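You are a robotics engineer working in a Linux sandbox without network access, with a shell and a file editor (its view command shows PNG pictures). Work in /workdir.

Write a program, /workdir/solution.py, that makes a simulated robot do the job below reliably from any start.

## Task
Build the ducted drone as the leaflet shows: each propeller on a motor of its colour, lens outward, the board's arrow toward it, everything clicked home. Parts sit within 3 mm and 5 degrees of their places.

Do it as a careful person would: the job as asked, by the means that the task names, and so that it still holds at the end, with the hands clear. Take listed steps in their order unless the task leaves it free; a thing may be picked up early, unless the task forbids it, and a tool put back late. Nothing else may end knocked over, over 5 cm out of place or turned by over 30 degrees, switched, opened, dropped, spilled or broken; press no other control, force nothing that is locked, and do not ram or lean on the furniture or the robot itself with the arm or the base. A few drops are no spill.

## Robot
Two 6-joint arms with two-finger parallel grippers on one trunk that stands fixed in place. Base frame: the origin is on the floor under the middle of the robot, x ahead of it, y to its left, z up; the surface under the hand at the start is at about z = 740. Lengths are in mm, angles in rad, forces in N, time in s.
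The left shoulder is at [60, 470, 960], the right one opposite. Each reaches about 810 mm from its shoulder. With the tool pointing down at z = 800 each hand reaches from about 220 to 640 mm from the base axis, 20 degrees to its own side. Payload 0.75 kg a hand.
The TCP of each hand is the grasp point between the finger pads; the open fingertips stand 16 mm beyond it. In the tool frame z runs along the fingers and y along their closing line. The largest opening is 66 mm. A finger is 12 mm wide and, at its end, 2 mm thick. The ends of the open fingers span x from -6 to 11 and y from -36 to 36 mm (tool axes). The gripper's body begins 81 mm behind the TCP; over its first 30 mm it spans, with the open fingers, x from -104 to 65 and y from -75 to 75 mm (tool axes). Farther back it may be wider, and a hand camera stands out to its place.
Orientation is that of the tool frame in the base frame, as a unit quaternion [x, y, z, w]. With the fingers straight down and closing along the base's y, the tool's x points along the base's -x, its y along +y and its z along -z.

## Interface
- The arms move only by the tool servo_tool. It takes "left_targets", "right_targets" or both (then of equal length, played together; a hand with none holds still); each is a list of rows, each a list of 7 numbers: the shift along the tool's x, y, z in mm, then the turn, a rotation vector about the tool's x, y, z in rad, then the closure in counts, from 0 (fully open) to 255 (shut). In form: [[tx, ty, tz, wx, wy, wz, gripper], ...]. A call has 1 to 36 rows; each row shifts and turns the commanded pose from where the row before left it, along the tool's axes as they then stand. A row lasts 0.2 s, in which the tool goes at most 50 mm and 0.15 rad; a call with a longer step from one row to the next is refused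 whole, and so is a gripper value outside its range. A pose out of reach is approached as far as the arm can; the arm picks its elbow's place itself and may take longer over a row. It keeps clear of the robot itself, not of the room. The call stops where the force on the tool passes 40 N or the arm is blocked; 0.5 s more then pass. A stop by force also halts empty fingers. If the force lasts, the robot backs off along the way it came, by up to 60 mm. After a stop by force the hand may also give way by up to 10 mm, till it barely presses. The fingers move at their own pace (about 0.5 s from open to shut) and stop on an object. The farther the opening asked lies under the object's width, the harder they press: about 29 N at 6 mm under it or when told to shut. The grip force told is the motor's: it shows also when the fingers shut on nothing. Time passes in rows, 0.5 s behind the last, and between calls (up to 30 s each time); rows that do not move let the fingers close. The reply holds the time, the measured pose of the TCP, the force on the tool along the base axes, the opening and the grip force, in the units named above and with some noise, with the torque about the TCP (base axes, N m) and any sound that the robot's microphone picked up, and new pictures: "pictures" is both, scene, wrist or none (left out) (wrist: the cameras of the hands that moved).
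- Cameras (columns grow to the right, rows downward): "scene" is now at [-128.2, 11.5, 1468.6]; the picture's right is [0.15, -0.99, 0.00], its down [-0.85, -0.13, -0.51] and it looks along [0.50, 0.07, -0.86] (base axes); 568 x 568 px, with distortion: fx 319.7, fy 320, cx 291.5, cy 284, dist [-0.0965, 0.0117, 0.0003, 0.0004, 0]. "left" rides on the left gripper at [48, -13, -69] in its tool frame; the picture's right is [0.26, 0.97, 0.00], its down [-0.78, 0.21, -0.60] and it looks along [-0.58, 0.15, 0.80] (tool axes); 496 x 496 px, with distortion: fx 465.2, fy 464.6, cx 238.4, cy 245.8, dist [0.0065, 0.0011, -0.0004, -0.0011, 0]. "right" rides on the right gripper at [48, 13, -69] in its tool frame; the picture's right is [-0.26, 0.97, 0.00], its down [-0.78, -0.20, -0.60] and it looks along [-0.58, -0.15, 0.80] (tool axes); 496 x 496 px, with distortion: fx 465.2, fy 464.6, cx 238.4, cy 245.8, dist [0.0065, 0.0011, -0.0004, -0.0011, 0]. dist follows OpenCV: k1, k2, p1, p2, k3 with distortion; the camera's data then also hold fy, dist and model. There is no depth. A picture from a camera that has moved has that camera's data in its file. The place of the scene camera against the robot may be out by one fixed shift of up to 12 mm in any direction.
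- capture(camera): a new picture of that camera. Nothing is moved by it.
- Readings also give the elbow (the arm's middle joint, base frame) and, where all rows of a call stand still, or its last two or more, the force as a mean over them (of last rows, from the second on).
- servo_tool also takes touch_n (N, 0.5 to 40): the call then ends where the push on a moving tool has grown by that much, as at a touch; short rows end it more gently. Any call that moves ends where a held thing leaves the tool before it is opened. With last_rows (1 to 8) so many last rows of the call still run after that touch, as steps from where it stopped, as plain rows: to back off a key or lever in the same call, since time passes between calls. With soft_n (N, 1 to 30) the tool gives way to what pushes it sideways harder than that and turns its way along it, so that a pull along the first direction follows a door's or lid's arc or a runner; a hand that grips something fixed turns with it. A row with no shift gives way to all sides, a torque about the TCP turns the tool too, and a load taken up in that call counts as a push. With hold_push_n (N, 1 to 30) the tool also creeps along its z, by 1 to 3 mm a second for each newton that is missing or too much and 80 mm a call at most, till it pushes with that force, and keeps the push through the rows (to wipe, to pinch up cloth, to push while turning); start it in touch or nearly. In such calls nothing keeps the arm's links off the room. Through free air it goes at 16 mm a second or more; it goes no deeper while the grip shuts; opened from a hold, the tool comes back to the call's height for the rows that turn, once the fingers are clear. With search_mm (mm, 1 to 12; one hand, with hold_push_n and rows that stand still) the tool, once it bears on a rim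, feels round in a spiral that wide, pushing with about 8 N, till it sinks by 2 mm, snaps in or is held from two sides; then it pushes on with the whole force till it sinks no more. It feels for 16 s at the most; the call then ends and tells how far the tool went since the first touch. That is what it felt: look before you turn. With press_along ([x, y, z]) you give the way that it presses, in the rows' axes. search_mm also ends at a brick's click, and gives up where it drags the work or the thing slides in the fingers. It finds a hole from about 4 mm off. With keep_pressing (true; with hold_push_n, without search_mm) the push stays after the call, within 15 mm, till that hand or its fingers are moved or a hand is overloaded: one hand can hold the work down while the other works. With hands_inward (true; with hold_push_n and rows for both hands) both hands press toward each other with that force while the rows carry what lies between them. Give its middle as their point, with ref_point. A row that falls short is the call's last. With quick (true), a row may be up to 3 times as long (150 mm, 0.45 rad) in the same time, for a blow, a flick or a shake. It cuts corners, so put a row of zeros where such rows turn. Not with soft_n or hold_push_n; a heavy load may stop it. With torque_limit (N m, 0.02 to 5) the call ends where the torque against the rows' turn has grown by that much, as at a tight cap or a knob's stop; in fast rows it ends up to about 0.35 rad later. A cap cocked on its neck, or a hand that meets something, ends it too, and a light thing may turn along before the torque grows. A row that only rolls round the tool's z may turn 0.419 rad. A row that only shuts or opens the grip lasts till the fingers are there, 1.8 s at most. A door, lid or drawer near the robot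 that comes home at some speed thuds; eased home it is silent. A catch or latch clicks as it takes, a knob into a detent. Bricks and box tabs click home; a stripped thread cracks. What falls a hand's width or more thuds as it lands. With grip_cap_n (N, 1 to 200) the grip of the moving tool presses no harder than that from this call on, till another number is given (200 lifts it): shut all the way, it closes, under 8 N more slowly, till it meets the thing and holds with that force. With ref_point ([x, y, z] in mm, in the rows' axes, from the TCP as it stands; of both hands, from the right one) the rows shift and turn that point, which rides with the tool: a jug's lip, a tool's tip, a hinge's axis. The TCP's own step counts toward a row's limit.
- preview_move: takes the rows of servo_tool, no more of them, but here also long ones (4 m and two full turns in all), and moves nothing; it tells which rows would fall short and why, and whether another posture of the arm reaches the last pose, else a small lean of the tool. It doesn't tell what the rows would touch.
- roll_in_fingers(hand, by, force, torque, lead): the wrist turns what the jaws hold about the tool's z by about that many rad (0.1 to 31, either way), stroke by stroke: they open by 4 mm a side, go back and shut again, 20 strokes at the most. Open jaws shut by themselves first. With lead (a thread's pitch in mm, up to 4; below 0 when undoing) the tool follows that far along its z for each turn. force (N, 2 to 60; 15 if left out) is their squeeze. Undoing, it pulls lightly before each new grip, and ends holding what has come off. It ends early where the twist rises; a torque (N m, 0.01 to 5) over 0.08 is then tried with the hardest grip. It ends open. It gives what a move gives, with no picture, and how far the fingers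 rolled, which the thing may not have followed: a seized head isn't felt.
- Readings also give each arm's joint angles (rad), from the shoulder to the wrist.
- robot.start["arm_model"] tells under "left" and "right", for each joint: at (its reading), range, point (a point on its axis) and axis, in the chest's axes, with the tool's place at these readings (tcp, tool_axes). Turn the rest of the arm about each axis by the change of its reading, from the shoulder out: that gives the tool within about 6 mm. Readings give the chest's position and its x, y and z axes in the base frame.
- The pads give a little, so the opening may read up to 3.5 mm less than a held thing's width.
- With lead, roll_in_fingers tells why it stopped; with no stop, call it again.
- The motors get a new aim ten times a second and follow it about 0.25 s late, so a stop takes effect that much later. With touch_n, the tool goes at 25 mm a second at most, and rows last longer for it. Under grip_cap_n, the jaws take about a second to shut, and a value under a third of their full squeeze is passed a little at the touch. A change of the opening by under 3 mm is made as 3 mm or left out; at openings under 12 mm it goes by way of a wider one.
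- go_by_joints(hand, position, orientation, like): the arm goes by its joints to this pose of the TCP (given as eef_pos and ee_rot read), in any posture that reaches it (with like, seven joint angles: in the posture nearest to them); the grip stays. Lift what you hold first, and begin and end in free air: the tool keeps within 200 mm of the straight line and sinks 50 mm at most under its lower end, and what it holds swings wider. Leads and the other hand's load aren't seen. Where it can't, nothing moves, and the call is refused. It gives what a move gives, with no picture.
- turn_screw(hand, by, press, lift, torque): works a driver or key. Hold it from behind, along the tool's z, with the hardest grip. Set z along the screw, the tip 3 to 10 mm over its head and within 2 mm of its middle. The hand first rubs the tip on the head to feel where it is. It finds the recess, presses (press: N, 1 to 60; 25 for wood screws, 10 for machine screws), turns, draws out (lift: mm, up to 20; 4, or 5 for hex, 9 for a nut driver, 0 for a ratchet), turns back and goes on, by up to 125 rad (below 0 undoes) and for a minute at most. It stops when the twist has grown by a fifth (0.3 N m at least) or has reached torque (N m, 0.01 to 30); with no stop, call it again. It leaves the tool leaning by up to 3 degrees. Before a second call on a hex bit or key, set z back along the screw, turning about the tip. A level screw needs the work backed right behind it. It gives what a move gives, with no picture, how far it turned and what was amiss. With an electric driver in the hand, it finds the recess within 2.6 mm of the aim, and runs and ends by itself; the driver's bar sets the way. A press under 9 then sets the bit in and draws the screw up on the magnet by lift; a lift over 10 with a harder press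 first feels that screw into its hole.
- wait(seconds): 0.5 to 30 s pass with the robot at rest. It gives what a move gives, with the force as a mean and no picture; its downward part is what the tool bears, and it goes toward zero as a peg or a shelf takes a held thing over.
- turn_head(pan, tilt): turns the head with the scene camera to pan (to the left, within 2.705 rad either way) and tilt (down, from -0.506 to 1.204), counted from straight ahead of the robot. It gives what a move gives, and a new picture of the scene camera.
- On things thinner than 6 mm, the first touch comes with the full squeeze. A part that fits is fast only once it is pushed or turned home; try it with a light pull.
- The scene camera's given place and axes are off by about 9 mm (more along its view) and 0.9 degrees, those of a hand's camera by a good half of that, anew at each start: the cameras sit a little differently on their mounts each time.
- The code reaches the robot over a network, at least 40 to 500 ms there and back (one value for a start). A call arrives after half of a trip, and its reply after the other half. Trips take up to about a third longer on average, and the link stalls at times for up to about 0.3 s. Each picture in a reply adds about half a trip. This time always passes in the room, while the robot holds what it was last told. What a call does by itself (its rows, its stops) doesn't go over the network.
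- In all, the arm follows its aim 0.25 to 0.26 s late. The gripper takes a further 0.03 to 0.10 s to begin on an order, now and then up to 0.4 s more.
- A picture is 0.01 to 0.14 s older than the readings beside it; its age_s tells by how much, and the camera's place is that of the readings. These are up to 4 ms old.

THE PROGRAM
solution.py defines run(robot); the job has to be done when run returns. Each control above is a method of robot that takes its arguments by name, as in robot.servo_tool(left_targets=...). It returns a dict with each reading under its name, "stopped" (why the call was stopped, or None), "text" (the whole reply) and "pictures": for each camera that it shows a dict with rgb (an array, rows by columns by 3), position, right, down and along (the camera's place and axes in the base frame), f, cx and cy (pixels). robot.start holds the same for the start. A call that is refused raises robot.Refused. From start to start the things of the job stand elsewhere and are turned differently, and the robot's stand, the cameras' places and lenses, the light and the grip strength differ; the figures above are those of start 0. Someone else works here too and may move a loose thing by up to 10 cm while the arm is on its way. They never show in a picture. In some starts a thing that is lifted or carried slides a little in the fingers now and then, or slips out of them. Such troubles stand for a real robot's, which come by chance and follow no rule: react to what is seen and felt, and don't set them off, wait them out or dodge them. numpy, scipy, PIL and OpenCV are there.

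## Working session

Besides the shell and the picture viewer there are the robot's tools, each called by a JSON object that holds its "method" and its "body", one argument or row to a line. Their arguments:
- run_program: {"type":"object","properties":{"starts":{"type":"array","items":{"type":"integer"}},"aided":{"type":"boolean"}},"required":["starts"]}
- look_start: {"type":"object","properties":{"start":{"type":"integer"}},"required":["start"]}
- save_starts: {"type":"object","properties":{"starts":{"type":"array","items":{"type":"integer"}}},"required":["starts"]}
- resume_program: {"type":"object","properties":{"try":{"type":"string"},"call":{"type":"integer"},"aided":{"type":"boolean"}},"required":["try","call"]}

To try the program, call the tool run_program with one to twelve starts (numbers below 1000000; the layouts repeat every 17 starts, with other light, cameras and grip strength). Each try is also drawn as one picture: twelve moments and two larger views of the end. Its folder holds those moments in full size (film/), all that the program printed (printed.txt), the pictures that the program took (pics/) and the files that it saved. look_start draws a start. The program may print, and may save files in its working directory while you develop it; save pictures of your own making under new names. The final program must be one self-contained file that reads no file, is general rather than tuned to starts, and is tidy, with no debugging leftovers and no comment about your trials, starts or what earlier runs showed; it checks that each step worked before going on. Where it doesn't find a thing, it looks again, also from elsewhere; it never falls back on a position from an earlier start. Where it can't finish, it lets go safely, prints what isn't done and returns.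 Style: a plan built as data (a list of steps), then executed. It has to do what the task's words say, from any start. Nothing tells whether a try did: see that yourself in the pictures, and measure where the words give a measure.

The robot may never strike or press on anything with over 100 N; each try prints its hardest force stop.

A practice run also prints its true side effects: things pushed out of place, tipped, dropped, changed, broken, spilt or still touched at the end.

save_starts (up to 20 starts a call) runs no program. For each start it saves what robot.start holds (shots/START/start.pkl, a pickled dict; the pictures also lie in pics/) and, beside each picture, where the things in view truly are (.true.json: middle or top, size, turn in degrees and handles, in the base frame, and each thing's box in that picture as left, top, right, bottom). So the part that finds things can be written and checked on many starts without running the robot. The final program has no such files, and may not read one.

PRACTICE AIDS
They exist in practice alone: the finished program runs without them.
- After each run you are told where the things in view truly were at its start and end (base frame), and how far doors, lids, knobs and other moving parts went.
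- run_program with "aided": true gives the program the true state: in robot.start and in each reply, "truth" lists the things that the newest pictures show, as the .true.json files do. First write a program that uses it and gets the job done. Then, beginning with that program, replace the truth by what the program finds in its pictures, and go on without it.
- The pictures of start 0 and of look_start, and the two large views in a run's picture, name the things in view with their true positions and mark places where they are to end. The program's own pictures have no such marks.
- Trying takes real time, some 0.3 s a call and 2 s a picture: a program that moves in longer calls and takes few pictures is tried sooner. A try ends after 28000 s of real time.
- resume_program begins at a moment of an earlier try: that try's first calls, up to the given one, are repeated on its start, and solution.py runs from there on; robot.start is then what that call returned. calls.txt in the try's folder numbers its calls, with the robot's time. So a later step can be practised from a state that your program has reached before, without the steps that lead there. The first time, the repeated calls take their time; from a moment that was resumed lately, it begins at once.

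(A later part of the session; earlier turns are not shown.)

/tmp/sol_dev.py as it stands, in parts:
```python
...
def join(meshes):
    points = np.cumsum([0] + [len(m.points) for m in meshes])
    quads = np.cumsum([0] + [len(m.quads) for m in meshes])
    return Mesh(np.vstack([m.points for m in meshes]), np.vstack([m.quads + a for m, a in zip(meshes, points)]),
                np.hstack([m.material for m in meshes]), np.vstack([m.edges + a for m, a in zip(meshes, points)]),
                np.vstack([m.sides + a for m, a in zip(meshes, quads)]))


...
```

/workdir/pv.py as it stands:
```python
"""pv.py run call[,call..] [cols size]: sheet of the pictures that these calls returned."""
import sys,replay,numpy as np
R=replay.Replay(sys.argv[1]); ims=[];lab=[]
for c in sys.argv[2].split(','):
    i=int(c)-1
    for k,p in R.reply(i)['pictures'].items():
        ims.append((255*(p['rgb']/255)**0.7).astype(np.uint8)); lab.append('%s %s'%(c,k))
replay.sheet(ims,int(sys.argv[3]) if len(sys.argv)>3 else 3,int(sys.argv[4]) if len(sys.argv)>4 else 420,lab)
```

View /workdir/v/m.png

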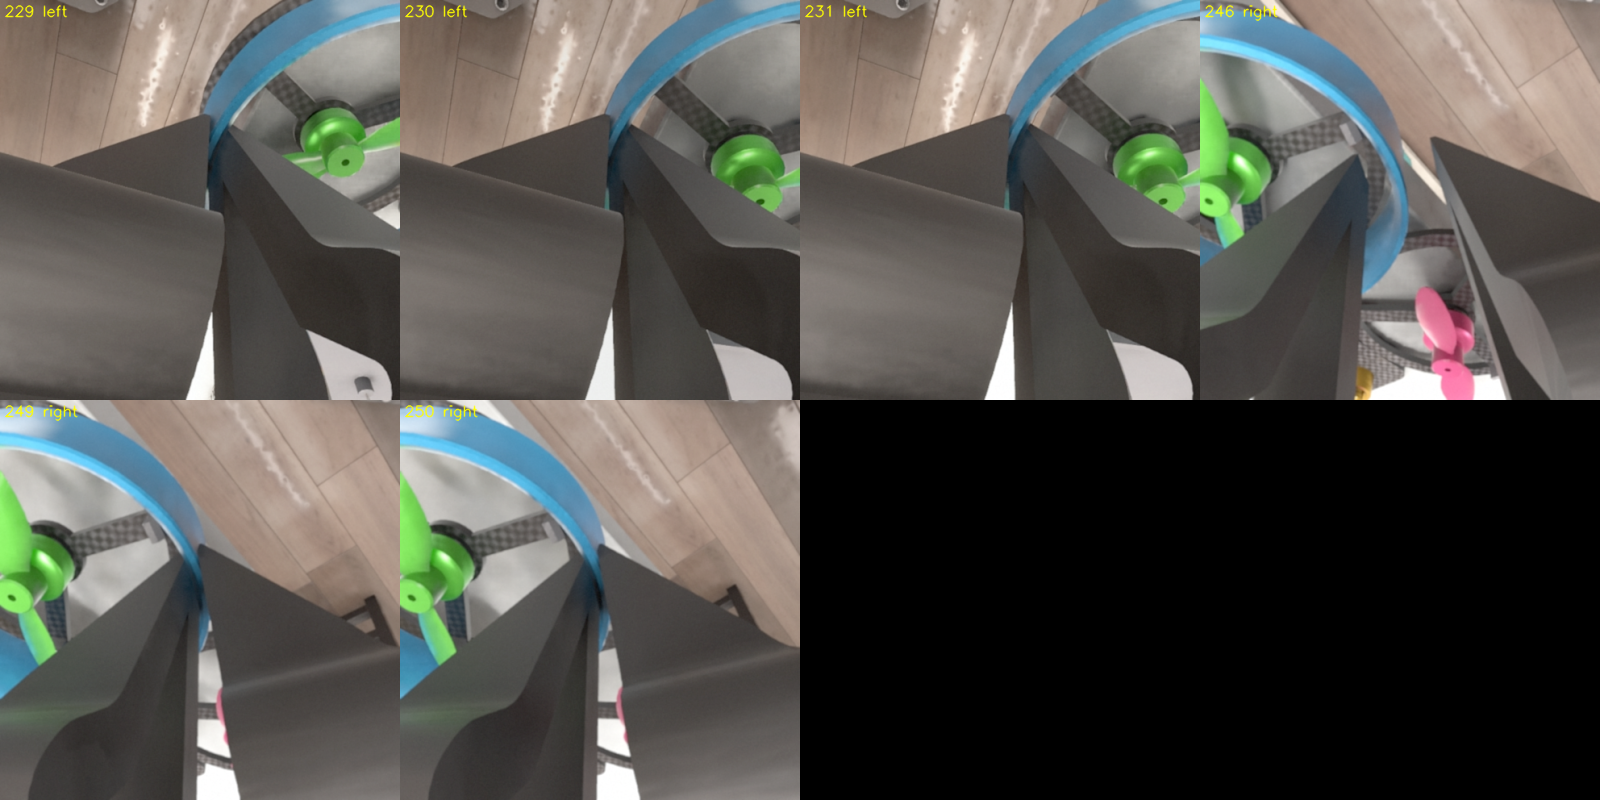

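```bash
cd /workdir; python pv.py 028_start105 237,242,246,249 2 700; cat src/c_s_kinds.py
```

```text
# ====================================================================== kinds of things
class Grasp:
    """A way to hold a part.

    tip is the fingers' pose in the part's frame, width what they shut on and gap the opening to come with; cost tells
    how poor a choice it is, and skew by how many degrees the pads are askew to the part's sides.
    """

    def __init__(self, tip, width, gap, cost, skew=0):
        self.tip, self.width, self.gap, self.cost, self.skew = tip, width, gap, cost, skew
        self.aside = inv(tip)[1, 3]

    def moved(self, T):
        return Grasp(T @ self.tip, self.width, self.gap, self.cost, self.skew)

    def fits(self, gap):
        """Whether the opening read is that of fingers shut on the part."""
        return max(self.width - 4, 0.4) < gap < self.width + 2.5 + 0.35 * self.skew


def pinches(point, width, yaws, leans, gap=None, cost=0.0, skew=0):
    """Ways to pinch a part from above at a point of it."""
    return [Grasp(pointing_down(np.add(point, (0, 0, 3 * abs(np.sin(np.radians(lean))))), yaw + turn, lean), width,
                  gap or min(width + 20 + skew / 2, 66), cost + 0.3 * abs(lean) - 0.1 * lean + skew, skew)
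            for yaw in yaws for turn in {-skew, skew} for lean in leans]


def pressing_at(height):
    """Ways to press with shut fingers on the middle of a part."""
    return pinches((0, 0, height), 0, ROUND, LEANS, 1)


def along(reach, height, width):
    """Ways to lift an oblong part that are off its middle or askew."""
    return [grasp for x, skew in itertools.product((-reach, 0, reach), (0, 20)) if x or skew
            for grasp in pinches((x, 0, height), width, ENDS, LEANS, None, 10 * bool(x), skew)]


def all_round(size, middle, rests):
    """Ways to lift a box-like part at a point of it when it lies on another face than its underside."""
    holds = []
    for rest in rests:
        long, wide, high = np.abs(rest @ size)
        for yaws, width in (ENDS, wide), (FLANKS, long):
            point = (0, 0, max(high / 2 - 12, 1 - high / 2))
            holds += [grasp.moved(pose(rest.T, middle)) for grasp in pinches(point, width, yaws, LEANS) if width < 50]
    return holds


class Kind:
    """What is known of a kind of thing.

    It is spotted by a blob of its colour that lies at anchor and is about blob mm in radius. It looks the same after
    a turn of period degrees (0: any turn). rests are the ways it may lie, the usual one first; stand is how far above
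    the parts tray's floor it is served, and tilt by how many degrees it may lean. mistaken are the turns after which
    it looks nearly the same. A reversible part has the same shape when it is turned over. It is fitted by one of its
    grasps, moved by one of its holds and pressed home by one of its pushes.
    """

    def __init__(self, mesh, colour=None, blob=0.0, period=360, anchor=None, rests=(np.eye(3),), tilt=1.0, stand=0.0,
                 mistaken=(), reversible=False, grasps=(), holds=(), pushes=()):
        self.mesh, self.colour, self.blob, self.period = mesh, colour, blob, period
        self.rests, self.tilt, self.stand, self.mistaken = rests, tilt, stand, mistaken
        self.grasps, self.holds, self.pushes = list(grasps), list(grasps) + list(holds), list(pushes)
        self.doubt = spread((tilt, tilt, 6), (6, 6, 0.3 + tilt / 2 + stand / 2))
        self.middle = np.array([0, 0, mesh.points[:, 2].max() / 2])
        self.radius = np.linalg.norm(mesh.points - self.middle, axis=1).max()
        self.anchor = self.middle if anchor is None else np.array(anchor, float)
        self.over = pose(rx(np.pi), 2 * self.middle) if reversible else None
        if reversible:
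            self.holds += [hold.moved(self.over) for hold in self.holds]


LEANS = (0, 8, 16, 24, 32, 40, -8, -16, -24)
ROUND, SQUARE, ENDS, FLANKS = range(0, 360, 15), (0, 90, 180, 270), (0, 180), (90, 270)
UPRIGHT, OVER, SIDES, BACK = [np.eye(3)], [rx(np.pi)], [rx(np.pi / 2), rx(-np.pi / 2)], [ry(-np.pi / 2)]
TIPPED = [rz(np.radians(yaw)) @ rx(0.5) @ rz(-np.radians(yaw)) for yaw in range(0, 360, 60)]

FINGERS = Kind(fingers_shape(66))
FINGERS.middle, FINGERS.radius = np.array([0, 0, -10.0]), 30.0
STANDS = [(4, 62, 5, 15), (4, -62, 7, 18)] + [(x, y, 4, 13) for x in (-112, -64) for y in (-52, 52)]
PARTS_TRAY = Kind(tray_shape(145, 110, STANDS), SLATE, 110, 180, tilt=0.1)
DUCT_TRAY = Kind(tray_shape(125, 125), SLATE, 110, 90, tilt=0.1)
CHASSIS = Kind(chassis_shape(), YELLOW, 13, anchor=(NOSE, 0, 12), tilt=0.1, mistaken=(180,),
               grasps=[g for x, y in MOTORS for g in pinches((x, y, 10), 18.4, ROUND, LEANS[:5], 34)])
BOARD = Kind(board_shape(), RED, 15, rests=UPRIGHT + OVER, stand=8, mistaken=(90, 180, 270),
             grasps=pinches((0, 0, 1.0), 29, SQUARE, LEANS),
             holds=all_round((29, 29, 7), (0, 0, 3.5), OVER),
             pushes=pressing_at(5.7))
CAMERA = Kind(camera_shape(), YELLOW, 14, anchor=(0, 0, 15), rests=UPRIGHT + OVER + SIDES + BACK,
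              mistaken=(90, 180, 270), grasps=pinches((0, 0, 14), 22, ENDS, LEANS),
              holds=pinches((4, 0, 13), 28, FLANKS, LEANS, cost=15)
              + all_round((28, 22, 26), (4, 0, 13), OVER + SIDES + BACK),
              pushes=pressing_at(26))
CANOPY = Kind(canopy_shape(), WHITE, 26, 180, anchor=(0, 0, 20), rests=UPRIGHT + OVER + SIDES[:1],
              grasps=pinches((0, 0, 11), 38, ENDS, LEANS),
              holds=along(24, 11, 38)
              + [g for x in (-27, 0, 27) for g in all_round((76, 38, 26), (x, 0, 13), OVER + SIDES)]
              + [g for x in (-30.8, 30.8) for g in pinches((x, 0, 20.5), 2.5, FLANKS, LEANS, 16, 25)],
              pushes=pressing_at(19))
ANTENNA = Kind(antenna_shape(), PURPLE, 10, anchor=(0, 0, 45), rests=[ry(np.radians(87)), np.eye(3)], tilt=8.0,
               grasps=pinches((0, 0, 41), 15.6, ROUND, LEANS),
               holds=[g.moved(flat(degrees=roll) @ pose(ry(np.pi / 2))) for roll in ROUND
                      for x, width, cost in ((-22, 4.4, 0), (-6, 7.6, 20), (-45, 15.6, 20))
                      for g in pinches((x, 0, -3), width, ENDS, LEANS[:3] + (-8, -16), width + 13, cost)],
               pushes=pressing_at(55))
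PROPELLERS = {colour: Kind(propeller_shape(colour, hand), colour, 22, 180, tilt=2.0, stand=8,
                           grasps=pinches((0, 0, 2), 10.7, ENDS, LEANS, 30),
                           holds=[g for x in (-19, 19) for g in pinches((x, 0, 1), 12.6, ENDS, LEANS, 26, 20)]
                           + pinches((0, 0, 2), 10.7, ENDS, LEANS, 22, skew=20)
                           + pinches((0, 0, 3), 10.7, ENDS, LEANS, 18, 15),
                           pushes=pressing_at(9))
              for colour, hand in ((PINK, -1), (GREEN, 1))}
DUCT = Kind(duct_shape(), BLUE, 43, 0,
            grasps=[g for yaw in ROUND
                    for g in pinches(rz(np.radians(yaw)) @ (41.5, 0, 14), 3, (yaw - 90, yaw + 90), LEANS, 18)],
            pushes=pinches((0, 0, 12), 20, ROUND, LEANS[:3], 66))
BATTERY = Kind(battery_shape(), RED, 22, 180, anchor=(0, 0, 16), rests=UPRIGHT + SIDES[:1], reversible=True,
               grasps=pinches((0, 0, 12), 30, ENDS, LEANS) + pinches((0, 0, 12), 58, FLANKS, LEANS, cost=15),
               holds=along(17, 12, 30) + all_round((58, 30, 24), (0, 0, 12), SIDES[:1]),
               pushes=pressing_at(24))
```

```bash
cd /workdir; cat src/b_shapes.py | sed -n 95,187p
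```

```text
# Each part has its underside at z = 0 and x toward the drone's nose.
MOTORS = {(47, 64): PINK, (47, -64): GREEN, (-47, 64): GREEN, (-47, -64): PINK}
NOSE, TAIL, DECK, BELL_TOP, POCKET = 57.0, -56.0, 7.0, 19.7, 26.0


def chassis_shape():
    top = [PLAIN, PLAIN, SLATE]
    frame = block(13.1, 14.1, 0, [(2.5, 0), (0, 0), (0, 5.2), (1.1, 5.2), (2.5, 3.8), (2.5, 0)], YELLOW)
    socket = lathe([(4.7, 0), (7.5, 0), (7.5, 9), (5.8, 9), (4.7, 7.9), (4.7, 0)], GOLD)
    parts = [box(71, 21, -4, 0, top, 6).at(1), frame.at(NOSE), socket.at(TAIL)]
    for (x, y), colour in MOTORS.items():
        pod = [lathe([(37.4, -4), (42.85, -4), (42.85, 0), (37.4, 0), (37.4, -4)], top + [PLAIN], 48),
               cylinder(4, -DECK, -4, PLAIN, 6), cylinder(10.3, -4, 0, PLAIN, 12), cylinder(8.2, 0, 3.6, PLAIN, 12),
               lathe([(0, 3.6), (9.2, 3.6), (9.2, 10.7), (7.2, 12.7), (0, 12.7)], colour),
               cylinder(1, 12.7, 20, PLAIN, 6)]
        for turn, half in (0, 32), (120, 19.2), (-120, 19.2):
            spoke = join([box(half, 3.55, -4, 0, top).at(half), box(1.5, 3.5, 0, 6, PLAIN).at(38.5)])
            pod.append(spoke.at(degrees=heading((-x, -y)) + turn))
        parts += [join(pod).at(x, y), cylinder(1.2, 0, 11, PLAIN, 6).at(*np.sign([x, y]) * 10),
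                  box(2, 1.5, 0, 9, PLAIN).at(*np.sign([x, y]) * (31.5, 14.5))]
    return join(parts).at(z=DECK)


def board_shape():
    grommet = lathe([(0, 4.3), (3.04, 4.3), (3.04, 6.5), (2.54, 7), (0, 7)], RED, 16)
    return join([box(14.5, 14.5, 2.7, 4.3, PLAIN, 2.5), box(5.5, 5.5, 4.3, 5.7, BLACK),
                 patch([(5.2, 0), (-0.1, 4.5), (-0.1, -4.5)], 5.8, WHITE), patch(oblong(2.6, 1.6), 5.8, WHITE).at(-2.6)]
                + [grommet.at(x, y) for x, y in oblong(10, 10)])


def camera_shape():
    profile = [(None, 0), (1.8, 0), (0.5, 0.5), (0, 1.8), (0, 24.2), (0.5, 25.5), (1.8, 26), (None, 26)]
    lens = cylinder(6.8, 0, 8, [DARK, DARK, PLAIN]).moved(pose(ry(np.pi / 2), (10, 0, 15.7)))
    return join([block(10, 11, 1.8, profile, YELLOW), lens])


def canopy_shape():
    parts = [block(38, 19, 2, [(None, 0), (0, 0), (0, 18), (1, 19), (None, 19)], [PLAIN, DULL, WHITE, WHITE]),
             block(32.05, 18.1, 0, [(2.5, 19), (0, 19), (0, 26.2), (1.1, 26.2), (2.5, 24.8), (2.5, 19)], WHITE)]
    vent = patch(oblong(1.2, 4), 19.1, BLACK).moved(pose(rx(np.pi / 2), (0, 0, 8)))
    half = join([patch(oblong(2.5, 5), 19.2, GOLD).at(20)] + [vent.at(x) for x in range(-18, 19, 6)])
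    return join(parts + [half, half.at(degrees=180)])


def antenna_shape():
    return join([lathe([(0, 0), (3, 0), (3.8, 0.8), (3.8, 12), (0, 12)], GOLD, 16), cylinder(2.2, 12, 35, DARK, 10),
                 lathe([(0, 35), (5.7, 35), (7.8, 37.1), (7.8, 52.9), (5.7, 55), (0, 55)], PURPLE)])


def propeller_shape(colour, hand):
    pitch, loops = rx(hand * np.radians(19)), []
    for r, half in (4.5, 0), (4.5, 2.7), (11, 5.5), (18, 6.7), (25, 6), (32, 4.4), (35.5, 3), (37.5, 0):
        thick = 0.6 if half else 0
        loops.append(np.array([(r, half, 0), (r, 0, thick), (r, -half, 0), (r, 0, -thick)]) @ pitch.T + (0, 0, 4.6))
    blade = loft(loops, colour)
    hub = lathe([(0, 0), (5.35, 0), (5.35, 9), (1.05, 9), (0, 9)], [colour, colour, colour, PLAIN])
    return join([hub, blade, blade.at(degrees=180)])


def duct_shape():
    return lathe([(40, 0), (42.5, 0), (43, 24), (40, 24), (40, 0)], BLUE, 64)


def battery_shape():
    profile = [(None, -29), (1, -29), (0, -28), (0, -26.8), (0, 26.8), (0, 28), (1, 29), (None, 29)]
    return block(12, 15, 1.6, profile, [PLAIN] * 3 + [RED] + [PLAIN] * 3).moved(pose(ry(np.pi / 2), (0, 0, 12)))


# Points all over the printed face of the battery.
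LABEL = np.stack(np.meshgrid(np.arange(-22, 23), np.arange(-11, 12), 24), -1)[:, :, 0]


def tray_shape(half_x, half_y, stands=()):
    """A tray, made of small pieces so that it can be drawn when a part of it lies behind a camera."""
    tile = patch(oblong(half_x / 5 - 0.6, half_y / 5 - 0.6), 5, SLATE)
    floor = [tile.at((half_x - 3) * i / 5, (half_y - 3) * j / 5) for i in range(-4, 5, 2) for j in range(-4, 5, 2)]
    walls = [box(half / 5, 1.5, 0, 11, SLATE).at(half * i / 5, away - 1.5).at(degrees=turn) for i in range(-4, 5, 2)
             for half, away, turns in ((half_x, half_y, (0, 180)), (half_y, half_x, (90, 270))) for turn in turns]
    return join(floor + walls + [cylinder(radius, 5, top, PLAIN, 8).at(x, y) for x, y, radius, top in stands])


def fingers_shape(gap):
    """Both fingers at this opening, in the tip frame."""
    sections = [(-76, -32, 24, 4.5, 30, 30), (-63, -30, 24.3, 4.5, 30, 30), (-52.6, -23.7, 15.2, 5.1, 25.4, 20),
                (0, -5, 5, -0.07, 1.65, 1.65)]
    loops = [[(front, inner, z), (front, outer, z), (back, outer_back, z), (back, inner, z)]
             for z, back, front, inner, outer, outer_back in sections]
    loops = np.array([[(0, 10, -76)] * 4] + loops + [[(0, 1, 0)] * 4]) + (0, gap / 2, 0)
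    return join([loft(side, [PLAIN] * 3 + [BLACK] * 2) for side in (loops, loops[:, ::-1] * (1, -1, 1))])
```

View /workdir/v/m.png

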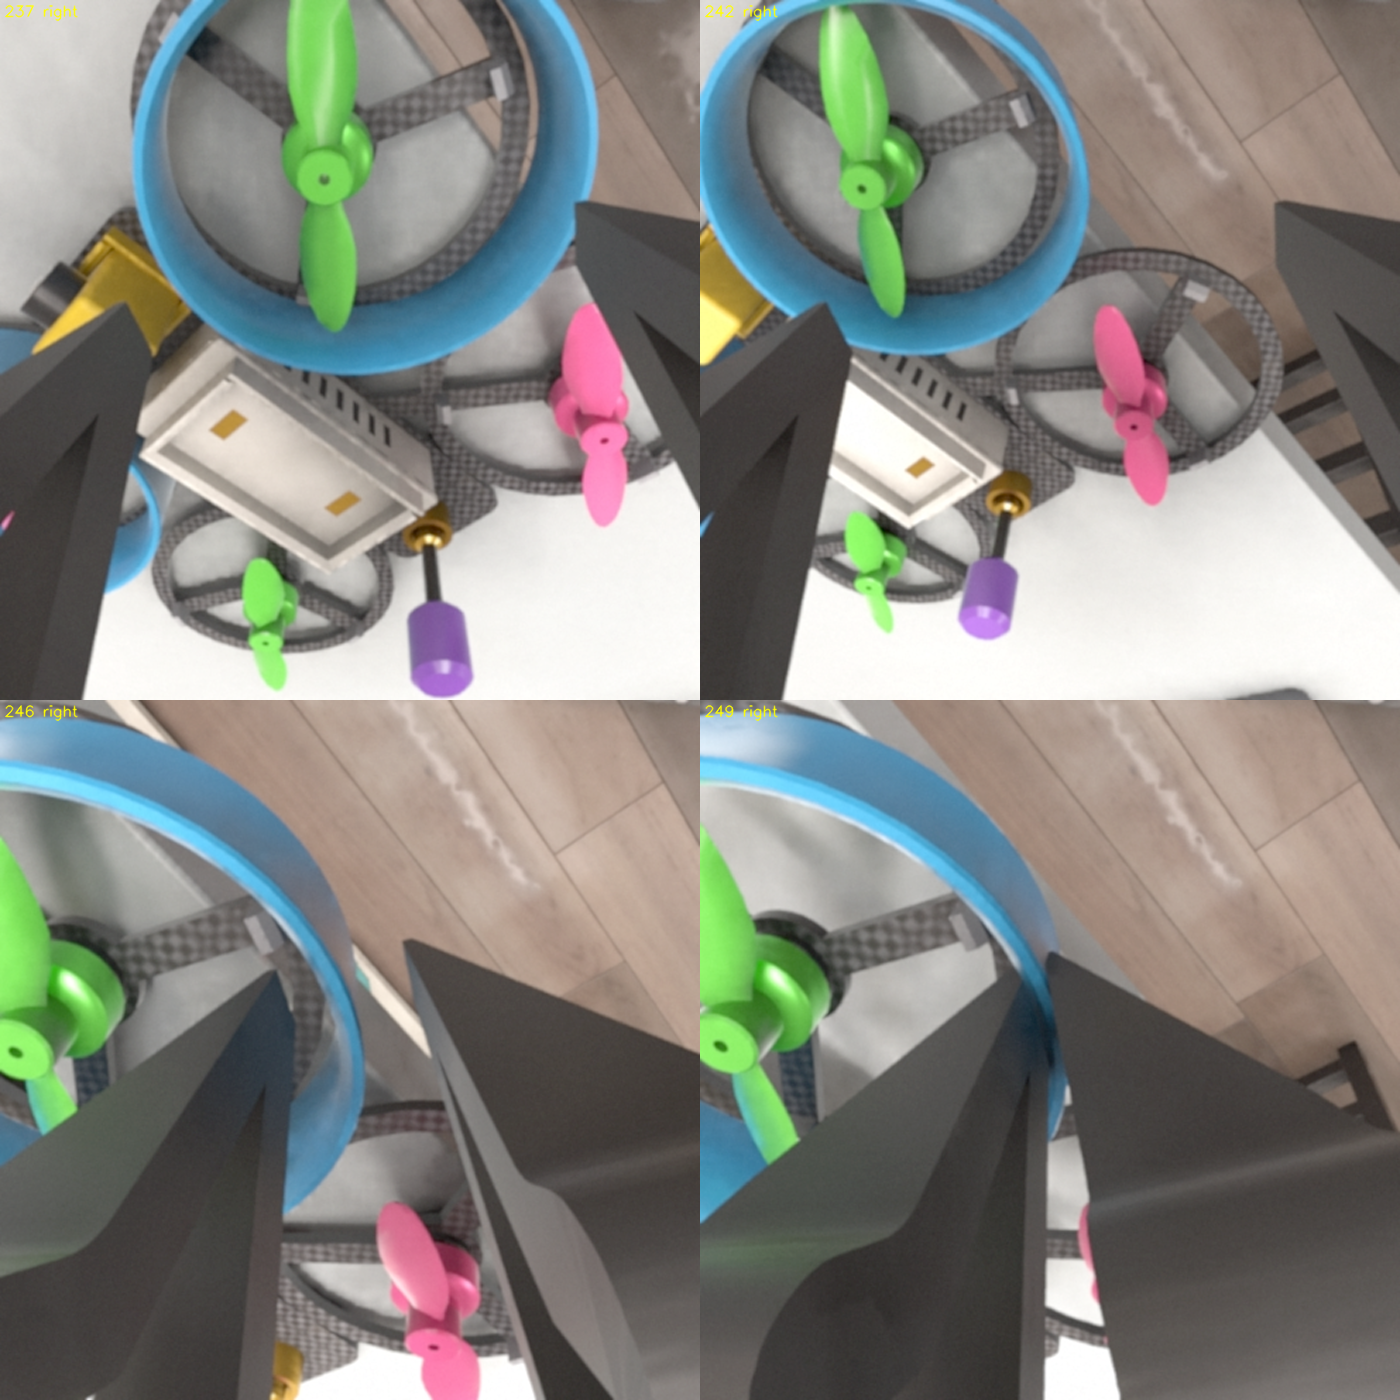

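```bash
cd /workdir; cat > t32.py <<'EOF'
"""stats of duct insertions"""
import glob,re,sys,numpy as np
rows=[]
for f in sorted(glob.glob('runs/02[0-9]_start*/notes.txt')+glob.glob('runs/03[0-9]_start*/notes.txt')):
    step=None;seq=[];sets=[]
    def flush():
        if step and 'duct' in step and seq: rows.append((f.split('/')[1],step,list(seq),list(sets)))
    for l in open(f):
        if ' STEP ' in l:
            flush(); step=l.split('STEP')[1].split('time')[0].strip(); seq=[];sets=[]
        elif 'went to' in l:
            m=re.findall(r'\[([^\]]*)\]',l); seq.append((int(l.split()[0]),np.array(m[0].split(),float),np.array(m[1].split(),float)))
        elif 'SETBACK' in l: sets.append(l.strip()[:70])
    flush()
print(len(rows))
lat=[]
for r,step,seq,sets in rows:
    last=seq[-1][1]; first=[s for s in seq if s[1][5]<19.5]
    lat.append((np.hypot(*first[0][1][3:5]) if first else -1,np.hypot(*last[3:5]),np.degrees(0)+np.hypot(*last[:2]),last[5],len(seq),len(sets)))
    if np.hypot(*last[3:5])>1.5 or np.hypot(*last[:2])>2.2 or sets or len(seq)>4:
        print(r,step,' | '.join('%d lat %.1f tilt %.1f h %.1f'%(c,np.hypot(*o[3:5]),np.hypot(*o[:2]),o[5]) for c,o,F in seq),sets[:2])
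lat=np.array(lat)
for i,n in enumerate(['first lat','last lat','last tilt','last h','n']): print(n,np.percentile(lat[:,i],[5,25,50,75,90,95,99,100]).round(2))
EOF
python t32.py | cut -c1-330; sed -n 1,406p src/d_robot.py | grep -n "def " 
```

```text
283
020_start38 fit duct 4 302 lat 0.9 tilt 0.5 h 26.8 | 308 lat 2.3 tilt 0.3 h 16.8 | 309 lat 1.0 tilt 2.4 h 2.1 []
020_start43 fit duct 3 268 lat 1.3 tilt 0.3 h 21.1 | 273 lat 0.7 tilt 1.1 h 19.5 | 274 lat 1.8 tilt 0.1 h 13.1 | 275 lat 0.5 tilt 0.2 h 3.9 | 276 lat 0.3 tilt 0.4 h 1.3 []
020_start48 fit duct 4 279 lat 3.4 tilt 1.2 h 29.1 | 284 lat 0.9 tilt 1.0 h 17.3 | 285 lat 2.7 tilt 0.5 h 4.5 | 286 lat 2.4 tilt 0.4 h 3.0 | 287 lat 0.2 tilt 0.2 h 0.0 []
020_start49 fit duct 2 254 lat 1.5 tilt 0.3 h 22.6 | 257 lat 0.7 tilt 0.4 h 17.2 | 258 lat 1.9 tilt 0.5 h 2.3 []
021_start34 fit duct 1 201 lat 1.4 tilt 0.3 h 24.1 | 202 lat 2.6 tilt 0.9 h 13.2 | 203 lat 2.0 tilt 0.3 h 1.0 []
021_start34 fit duct 2 228 lat 2.9 tilt 0.8 h 26.6 | 229 lat 0.5 tilt 0.2 h 18.4 | 230 lat 3.1 tilt 0.4 h 13.1 | 231 lat 3.1 tilt 1.5 h 3.6 | 232 lat 3.1 tilt 0.9 h 3.8 | 233 lat 3.4 tilt 0.5 h 1.7 | 235 lat 2.8 tilt 3.7 h 26.8 | 243 lat 0.9 tilt 1.2 h 18.6 | 244 lat 2.2 tilt 0.2 h 13.1 | 245 lat 0.2 tilt 0.2 h 0.7 []
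021_start39 fit duct 4 310 lat 0.6 tilt 0.4 h 25.6 | 313 lat 0.9 tilt 0.3 h 15.6 | 314 lat 1.2 tilt 0.2 h -0.1 ['289 SETBACK the left arm cannot reach', '298 SETBACK the hand cannot take the duct 4 to its seat as it holds it']
021_start46 fit duct 4 278 lat 2.0 tilt 1.0 h 28.0 | 279 lat 2.0 tilt 0.2 h 16.6 | 280 lat 1.3 tilt 0.3 h 0.4 ['272 SETBACK the left arm cannot reach']
021_start47 fit duct 1 214 lat 6.0 tilt 1.1 h 28.7 | 219 lat 1.0 tilt 0.5 h 15.5 | 220 lat 2.3 tilt 0.7 h 2.4 []
021_start52 fit duct 1 210 lat 3.1 tilt 0.9 h 27.7 | 214 lat 0.9 tilt 0.5 h 17.2 | 215 lat 0.3 tilt 2.7 h 1.1 []
021_start52 fit duct 3 264 lat 0.8 tilt 0.3 h 25.9 | 267 lat 1.8 tilt 1.0 h 16.1 | 268 lat 5.0 tilt 12.0 h 5.6 | 269 lat 5.6 tilt 6.3 h 7.6 | 270 lat 5.1 tilt 1.0 h 6.8 | 271 lat 4.0 tilt 3.0 h 4.7 | 273 lat 3.2 tilt 1.7 h 29.2 | 274 lat 1.4 tilt 0.9 h 18.7 | 275 lat 1.5 tilt 1.1 h 13.4 | 293 lat 3.8 tilt 1.0 h 30.3 | 302 lat 1.
021_start60 fit duct 4 301 lat 4.0 tilt 1.0 h 28.5 | 305 lat 1.0 tilt 0.6 h 16.4 | 306 lat 1.6 tilt 0.4 h 1.8 []
021_start66 fit duct 1 229 lat 3.8 tilt 0.6 h 27.3 | 232 lat 2.7 tilt 0.6 h 18.1 | 234 lat 2.9 tilt 0.7 h 27.7 | 235 lat 3.3 tilt 0.8 h 23.1 | 237 lat 5.1 tilt 1.4 h 27.7 | 240 lat 1.3 tilt 0.5 h 18.2 | 241 lat 1.0 tilt 1.4 h 6.8 | 242 lat 1.0 tilt 2.0 h 0.3 ['256 SETBACK the duct 1 did not click']
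022_start54 fit duct 1 230 lat 2.7 tilt 0.9 h 29.4 | 231 lat 1.1 tilt 0.3 h 15.9 | 232 lat 1.6 tilt 0.3 h 4.4 | 233 lat 1.5 tilt 2.0 h 4.2 []
022_start54 fit duct 2 266 lat 0.9 tilt 0.1 h 23.2 | 267 lat 1.5 tilt 0.7 h 15.5 | 268 lat 0.2 tilt 0.1 h 0.9 ['252 SETBACK the duct 2 is not where it was']
022_start55 fit duct 2 246 lat 0.7 tilt 0.4 h 27.4 | 249 lat 1.3 tilt 0.5 h 18.6 | 250 lat 1.2 tilt 0.4 h 17.6 | 282 lat 3.8 tilt 1.0 h 28.7 | 283 lat 1.3 tilt 0.6 h 16.7 | 284 lat 0.2 tilt 0.2 h 0.9 ['268 SETBACK the duct 2 is not in its seat']
022_start57 fit duct 2 235 lat 2.9 tilt 0.8 h 29.3 | 238 lat 2.4 tilt 0.5 h 15.1 | 239 lat 3.2 tilt 0.8 h 4.3 | 240 lat 1.5 tilt 0.4 h 2.5 []
022_start59 fit duct 2 255 lat 3.6 tilt 1.1 h 28.7 | 256 lat 1.8 tilt 0.3 h 13.3 | 257 lat 0.4 tilt 2.4 h -2.2 []
022_start62 fit duct 3 252 lat 0.9 tilt 0.3 h 24.5 | 253 lat 2.7 tilt 0.8 h 15.2 | 254 lat 1.4 tilt 2.4 h -0.2 []
025_start68 fit duct 1 208 lat 2.6 tilt 0.6 h 26.1 | 211 lat 2.8 tilt 1.4 h 16.0 | 212 lat 1.0 tilt 0.0 h 3.7 | 213 lat 1.1 tilt 2.3 h 3.9 []
025_start68 fit duct 2 239 lat 3.1 tilt 0.8 h 27.5 | 243 lat 1.7 tilt 0.6 h 18.6 | 244 lat 1.1 tilt 2.7 h 13.7 | 245 lat 1.3 tilt 0.6 h 3.6 | 246 lat 4.0 tilt 14.9 h 10.1 | 247 lat 0.5 tilt 3.1 h 1.3 []
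025_start68 fit duct 4 299 lat 2.3 tilt 1.3 h 28.1 | 307 lat 1.4 tilt 0.6 h 18.0 | 308 lat 2.6 tilt 0.5 h 12.4 | 309 lat 0.4 tilt 0.3 h 3.2 | 310 lat 0.6 tilt 0.2 h 1.4 []
025_start71 fit duct 1 217 lat 2.2 tilt 0.4 h 27.8 | 221 lat 0.7 tilt 0.1 h 19.2 | 222 lat 2.9 tilt 0.8 h 16.4 | 223 lat 3.2 tilt 2.4 h 6.8 | 224 lat 2.1 tilt 0.4 h 6.4 []
025_start71 fit duct 3 282 lat 2.7 tilt 0.6 h 27.9 | 292 lat 1.4 tilt 0.7 h 20.9 | 293 lat 1.4 tilt 0.1 h 15.2 | 294 lat 1.5 tilt 0.5 h 3.4 | 295 lat 1.5 tilt 0.5 h 3.3 []
025_start75 fit duct 4 293 lat 2.0 tilt 0.2 h 23.1 | 297 lat 1.2 tilt 0.9 h 18.3 | 298 lat 1.1 tilt 0.5 h 15.0 | 299 lat 1.4 tilt 0.4 h 2.8 | 300 lat 0.6 tilt 0.4 h 0.7 []
025_start76 fit duct 1 205 lat 1.2 tilt 0.6 h 25.7 | 206 lat 0.7 tilt 0.2 h 18.7 | 207 lat 1.4 tilt 0.4 h 15.5 | 208 lat 1.5 tilt 0.7 h 2.9 | 209 lat 1.4 tilt 0.6 h 2.6 []
025_start76 fit duct 2 237 lat 2.6 tilt 0.9 h 27.8 | 243 lat 0.5 tilt 0.2 h 17.9 | 244 lat 3.1 tilt 0.7 h 4.5 | 245 lat 2.8 tilt 2.6 h 3.4 | 246 lat 3.4 tilt 1.1 h 7.7 | 247 lat 4.6 tilt 0.7 h 4.5 | 249 lat 2.0 tilt 3.5 h 28.4 | 267 lat 1.6 tilt 2.1 h 15.8 | 268 lat 1.2 tilt 1.3 h 1.3 []
025_start76 fit duct 4 323 lat 2.0 tilt 0.9 h 27.5 | 326 lat 0.8 tilt 0.7 h 17.9 | 327 lat 0.2 tilt 2.7 h 1.6 []
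026_start78 fit duct 1 215 lat 1.5 tilt 0.8 h 25.7 | 218 lat 0.6 tilt 0.4 h 15.4 | 219 lat 1.6 tilt 0.2 h -0.1 []
026_start84 fit duct 1 201 lat 2.6 tilt 0.7 h 27.7 | 210 lat 0.8 tilt 0.4 h 18.5 | 211 lat 0.5 tilt 0.2 h 12.3 | 212 lat 0.5 tilt 2.9 h 0.9 []
026_start84 fit duct 2 244 lat 2.8 tilt 1.0 h 27.1 | 248 lat 1.9 tilt 0.2 h 18.1 | 249 lat 1.1 tilt 0.2 h 13.5 | 250 lat 0.3 tilt 0.1 h -0.2 ['228 SETBACK the duct 2 is not where it was']
026_start86 fit duct 3 258 lat 0.8 tilt 0.4 h 25.2 | 262 lat 0.6 tilt 0.2 h 18.7 | 263 lat 0.6 tilt 0.4 h 13.4 | 264 lat 3.3 tilt 1.1 h 2.8 | 265 lat 0.5 tilt 0.3 h 0.4 []
026_start89 fit duct 4 335 lat 1.3 tilt 0.9 h 24.7 | 336 lat 2.6 tilt 0.3 h 18.9 | 338 lat 1.9 tilt 0.5 h 28.3 | 341 lat 0.3 tilt 0.3 h 18.4 | 342 lat 1.0 tilt 0.3 h 13.6 | 343 lat 1.2 tilt 0.3 h 2.2 []
027_start79 fit duct 2 245 lat 2.2 tilt 1.0 h 28.1 | 248 lat 0.2 tilt 0.1 h 18.0 | 249 lat 0.6 tilt 0.1 h 11.5 | 250 lat 2.2 tilt 0.4 h 3.1 | 251 lat 1.6 tilt 0.8 h 4.0 []
027_start90 fit duct 1 203 lat 1.9 tilt 1.1 h 23.8 | 208 lat 1.7 tilt 0.9 h 19.8 | 209 lat 1.3 tilt 0.1 h 14.2 | 210 lat 0.3 tilt 2.0 h 3.1 | 211 lat 0.7 tilt 0.1 h 2.2 []
027_start93 fit duct 1 225 lat 1.4 tilt 0.6 h 25.9 | 226 lat 0.4 tilt 0.4 h 17.6 | 227 lat 2.9 tilt 0.9 h 5.7 | 228 lat 2.1 tilt 0.6 h 4.3 | 229 lat 0.5 tilt 0.4 h 1.4 []
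027_start94 fit duct 1 196 lat 1.7 tilt 0.9 h 25.7 | 197 lat 0.8 tilt 0.2 h 18.1 | 204 lat 2.5 tilt 0.6 h 28.4 | 205 lat 4.3 tilt 12.5 h 17.8 | 212 lat 1.8 tilt 1.2 h 26.8 | 219 lat 2.8 tilt 1.6 h 16.3 | 220 lat 4.2 tilt 3.1 h 4.5 | 221 lat 3.9 tilt 0.5 h 7.3 | 222 lat 4.2 tilt 0.6 h 6.5 | 223 lat 4.4 tilt 0.6 h 4.7 | 225 lat 2.
027_start94 fit duct 3 317 lat 1.6 tilt 0.4 h 20.7 | 324 lat 1.1 tilt 0.2 h 17.1 | 325 lat 1.6 tilt 0.4 h 3.8 | 326 lat 1.6 tilt 0.3 h 3.5 []
027_start95 fit duct 1 191 lat 3.2 tilt 0.8 h 27.1 | 200 lat 1.2 tilt 1.4 h 16.3 | 201 lat 0.3 tilt 2.8 h 1.5 []
027_start97 fit duct 2 247 lat 5.2 tilt 0.9 h 29.4 | 252 lat 1.0 tilt 0.6 h 18.5 | 253 lat 1.0 tilt 0.4 h 14.3 | 254 lat 2.2 tilt 0.6 h 3.7 | 255 lat 1.9 tilt 0.4 h 3.4 []
028_start102 fit duct 1 194 lat 0.4 tilt 0.1 h 21.7 | 195 lat 2.4 tilt 1.2 h 16.3 | 196 lat 1.9 tilt 0.3 h 1.3 []
028_start105 fit duct 2 224 lat 1.1 tilt 0.9 h 27.5 | 229 lat 1.6 tilt 0.4 h 17.9 | 230 lat 3.2 tilt 0.0 h 2.1 | 231 lat 2.7 tilt 2.6 h 2.7 ['237 SETBACK the duct 2 lies beside its seat', '250 SETBACK the chassis is not where it was']
028_start107 fit duct 1 197 lat 2.7 tilt 0.5 h 27.4 | 200 lat 0.8 tilt 0.7 h 17.9 | 201 lat 1.7 tilt 0.1 h 2.1 []
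028_start107 fit duct 3 252 lat 2.4 tilt 0.6 h 27.8 | 253 lat 1.6 tilt 0.6 h 14.2 | 254 lat 1.6 tilt 3.7 h 0.3 []
028_start109 fit duct 1 195 lat 2.2 tilt 0.8 h 27.5 | 201 lat 1.1 tilt 0.3 h 16.4 | 202 lat 2.0 tilt 0.5 h 2.1 []
028_start109 fit duct 4 287 lat 2.2 tilt 1.2 h 27.8 | 288 lat 1.0 tilt 0.6 h 16.4 | 289 lat 2.4 tilt 0.6 h 5.5 | 290 lat 2.0 tilt 0.5 h 5.0 []
028_start94 fit duct 3 259 lat 1.6 tilt 0.3 h 23.6 | 269 lat 0.6 tilt 0.7 h 18.8 | 270 lat 0.7 tilt 0.2 h 14.1 | 271 lat 1.6 tilt 0.6 h 3.0 | 272 lat 0.9 tilt 0.2 h 2.5 []
first lat [0.36 0.73 1.17 1.67 2.52 2.85 3.67 4.24]
last lat [0.16 0.36 0.59 0.96 1.37 1.56 2.05 2.73]
last tilt [0.09 0.2  0.35 0.55 1.53 2.   2.82 3.67]
last h [-0.32  0.18  0.59  1.33  2.09  2.48  4.21  6.37]
n [ 3.    3.    3.    4.    4.    5.    9.18 18.  ]
5:    def __init__(self):
8:    def __getitem__(self, key):
11:    def reset(self, key, covariance, terms=()):
20:    def recast(self, key, terms):
26:    def loosen(self, key, covariance, keep=1.0):
34:    def rows(self, terms):
41:    def update(self, H, noise, info, residual):
60:    def __init__(self, name, kind, beliefs):
66:    def lose(self):
72:    def put(self, T, doubt, holder=None, source=None):
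82:    def local(self):
87:    def pose(self):
93:    def middle(self):
96:    def slopes(self, point):
106:    def __init__(self, robot, beliefs):
109:    def look(self, pan, tilt):
118:    def camera(self):
121:    def camera_slopes(self, point):
130:def base_room(tips):
147:    def __init__(self, robot, side, beliefs):
165:    def forward(self, q):
179:    def inverse(self, tcp):
195:    def extra(self):
199:    def tip_at(self, q):
202:    def solve(self, tip):
206:    def allows(self, q):
209:    def reading_for(self, tip):
215:    def strain(self, tips):
224:    def tip(self):
228:    def camera(self):
231:    def slopes(self, point):
239:    def allow_flex(self):
243:    def allow_error(self, mm):
247:    def sees(self, point, margin):
250:    def swung(self, q, rise):
254:    def camera_slopes(self, point):
259:    def read(self, reply):
272:    def take(self, reply):
291:    def lag(self, q, way):
298:    def send(self, aims, still=0, look=False, **limits):
313:    def follow(self, path, trust=0.4, **options):
331:    def route(self, start, goal, speed):
346:    def move(self, *goals, speed=40.0, **options):
355:    def trim(self, goal, point, slack, tries=5):
373:    def press(self, point, force, rows=4, **options):
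380:    def relax(self):
385:    def look(self):
388:    def ask_gap(self, gap):
392:    def set_gap(self, gap, **options):
396:    def jump(self, tip):
```

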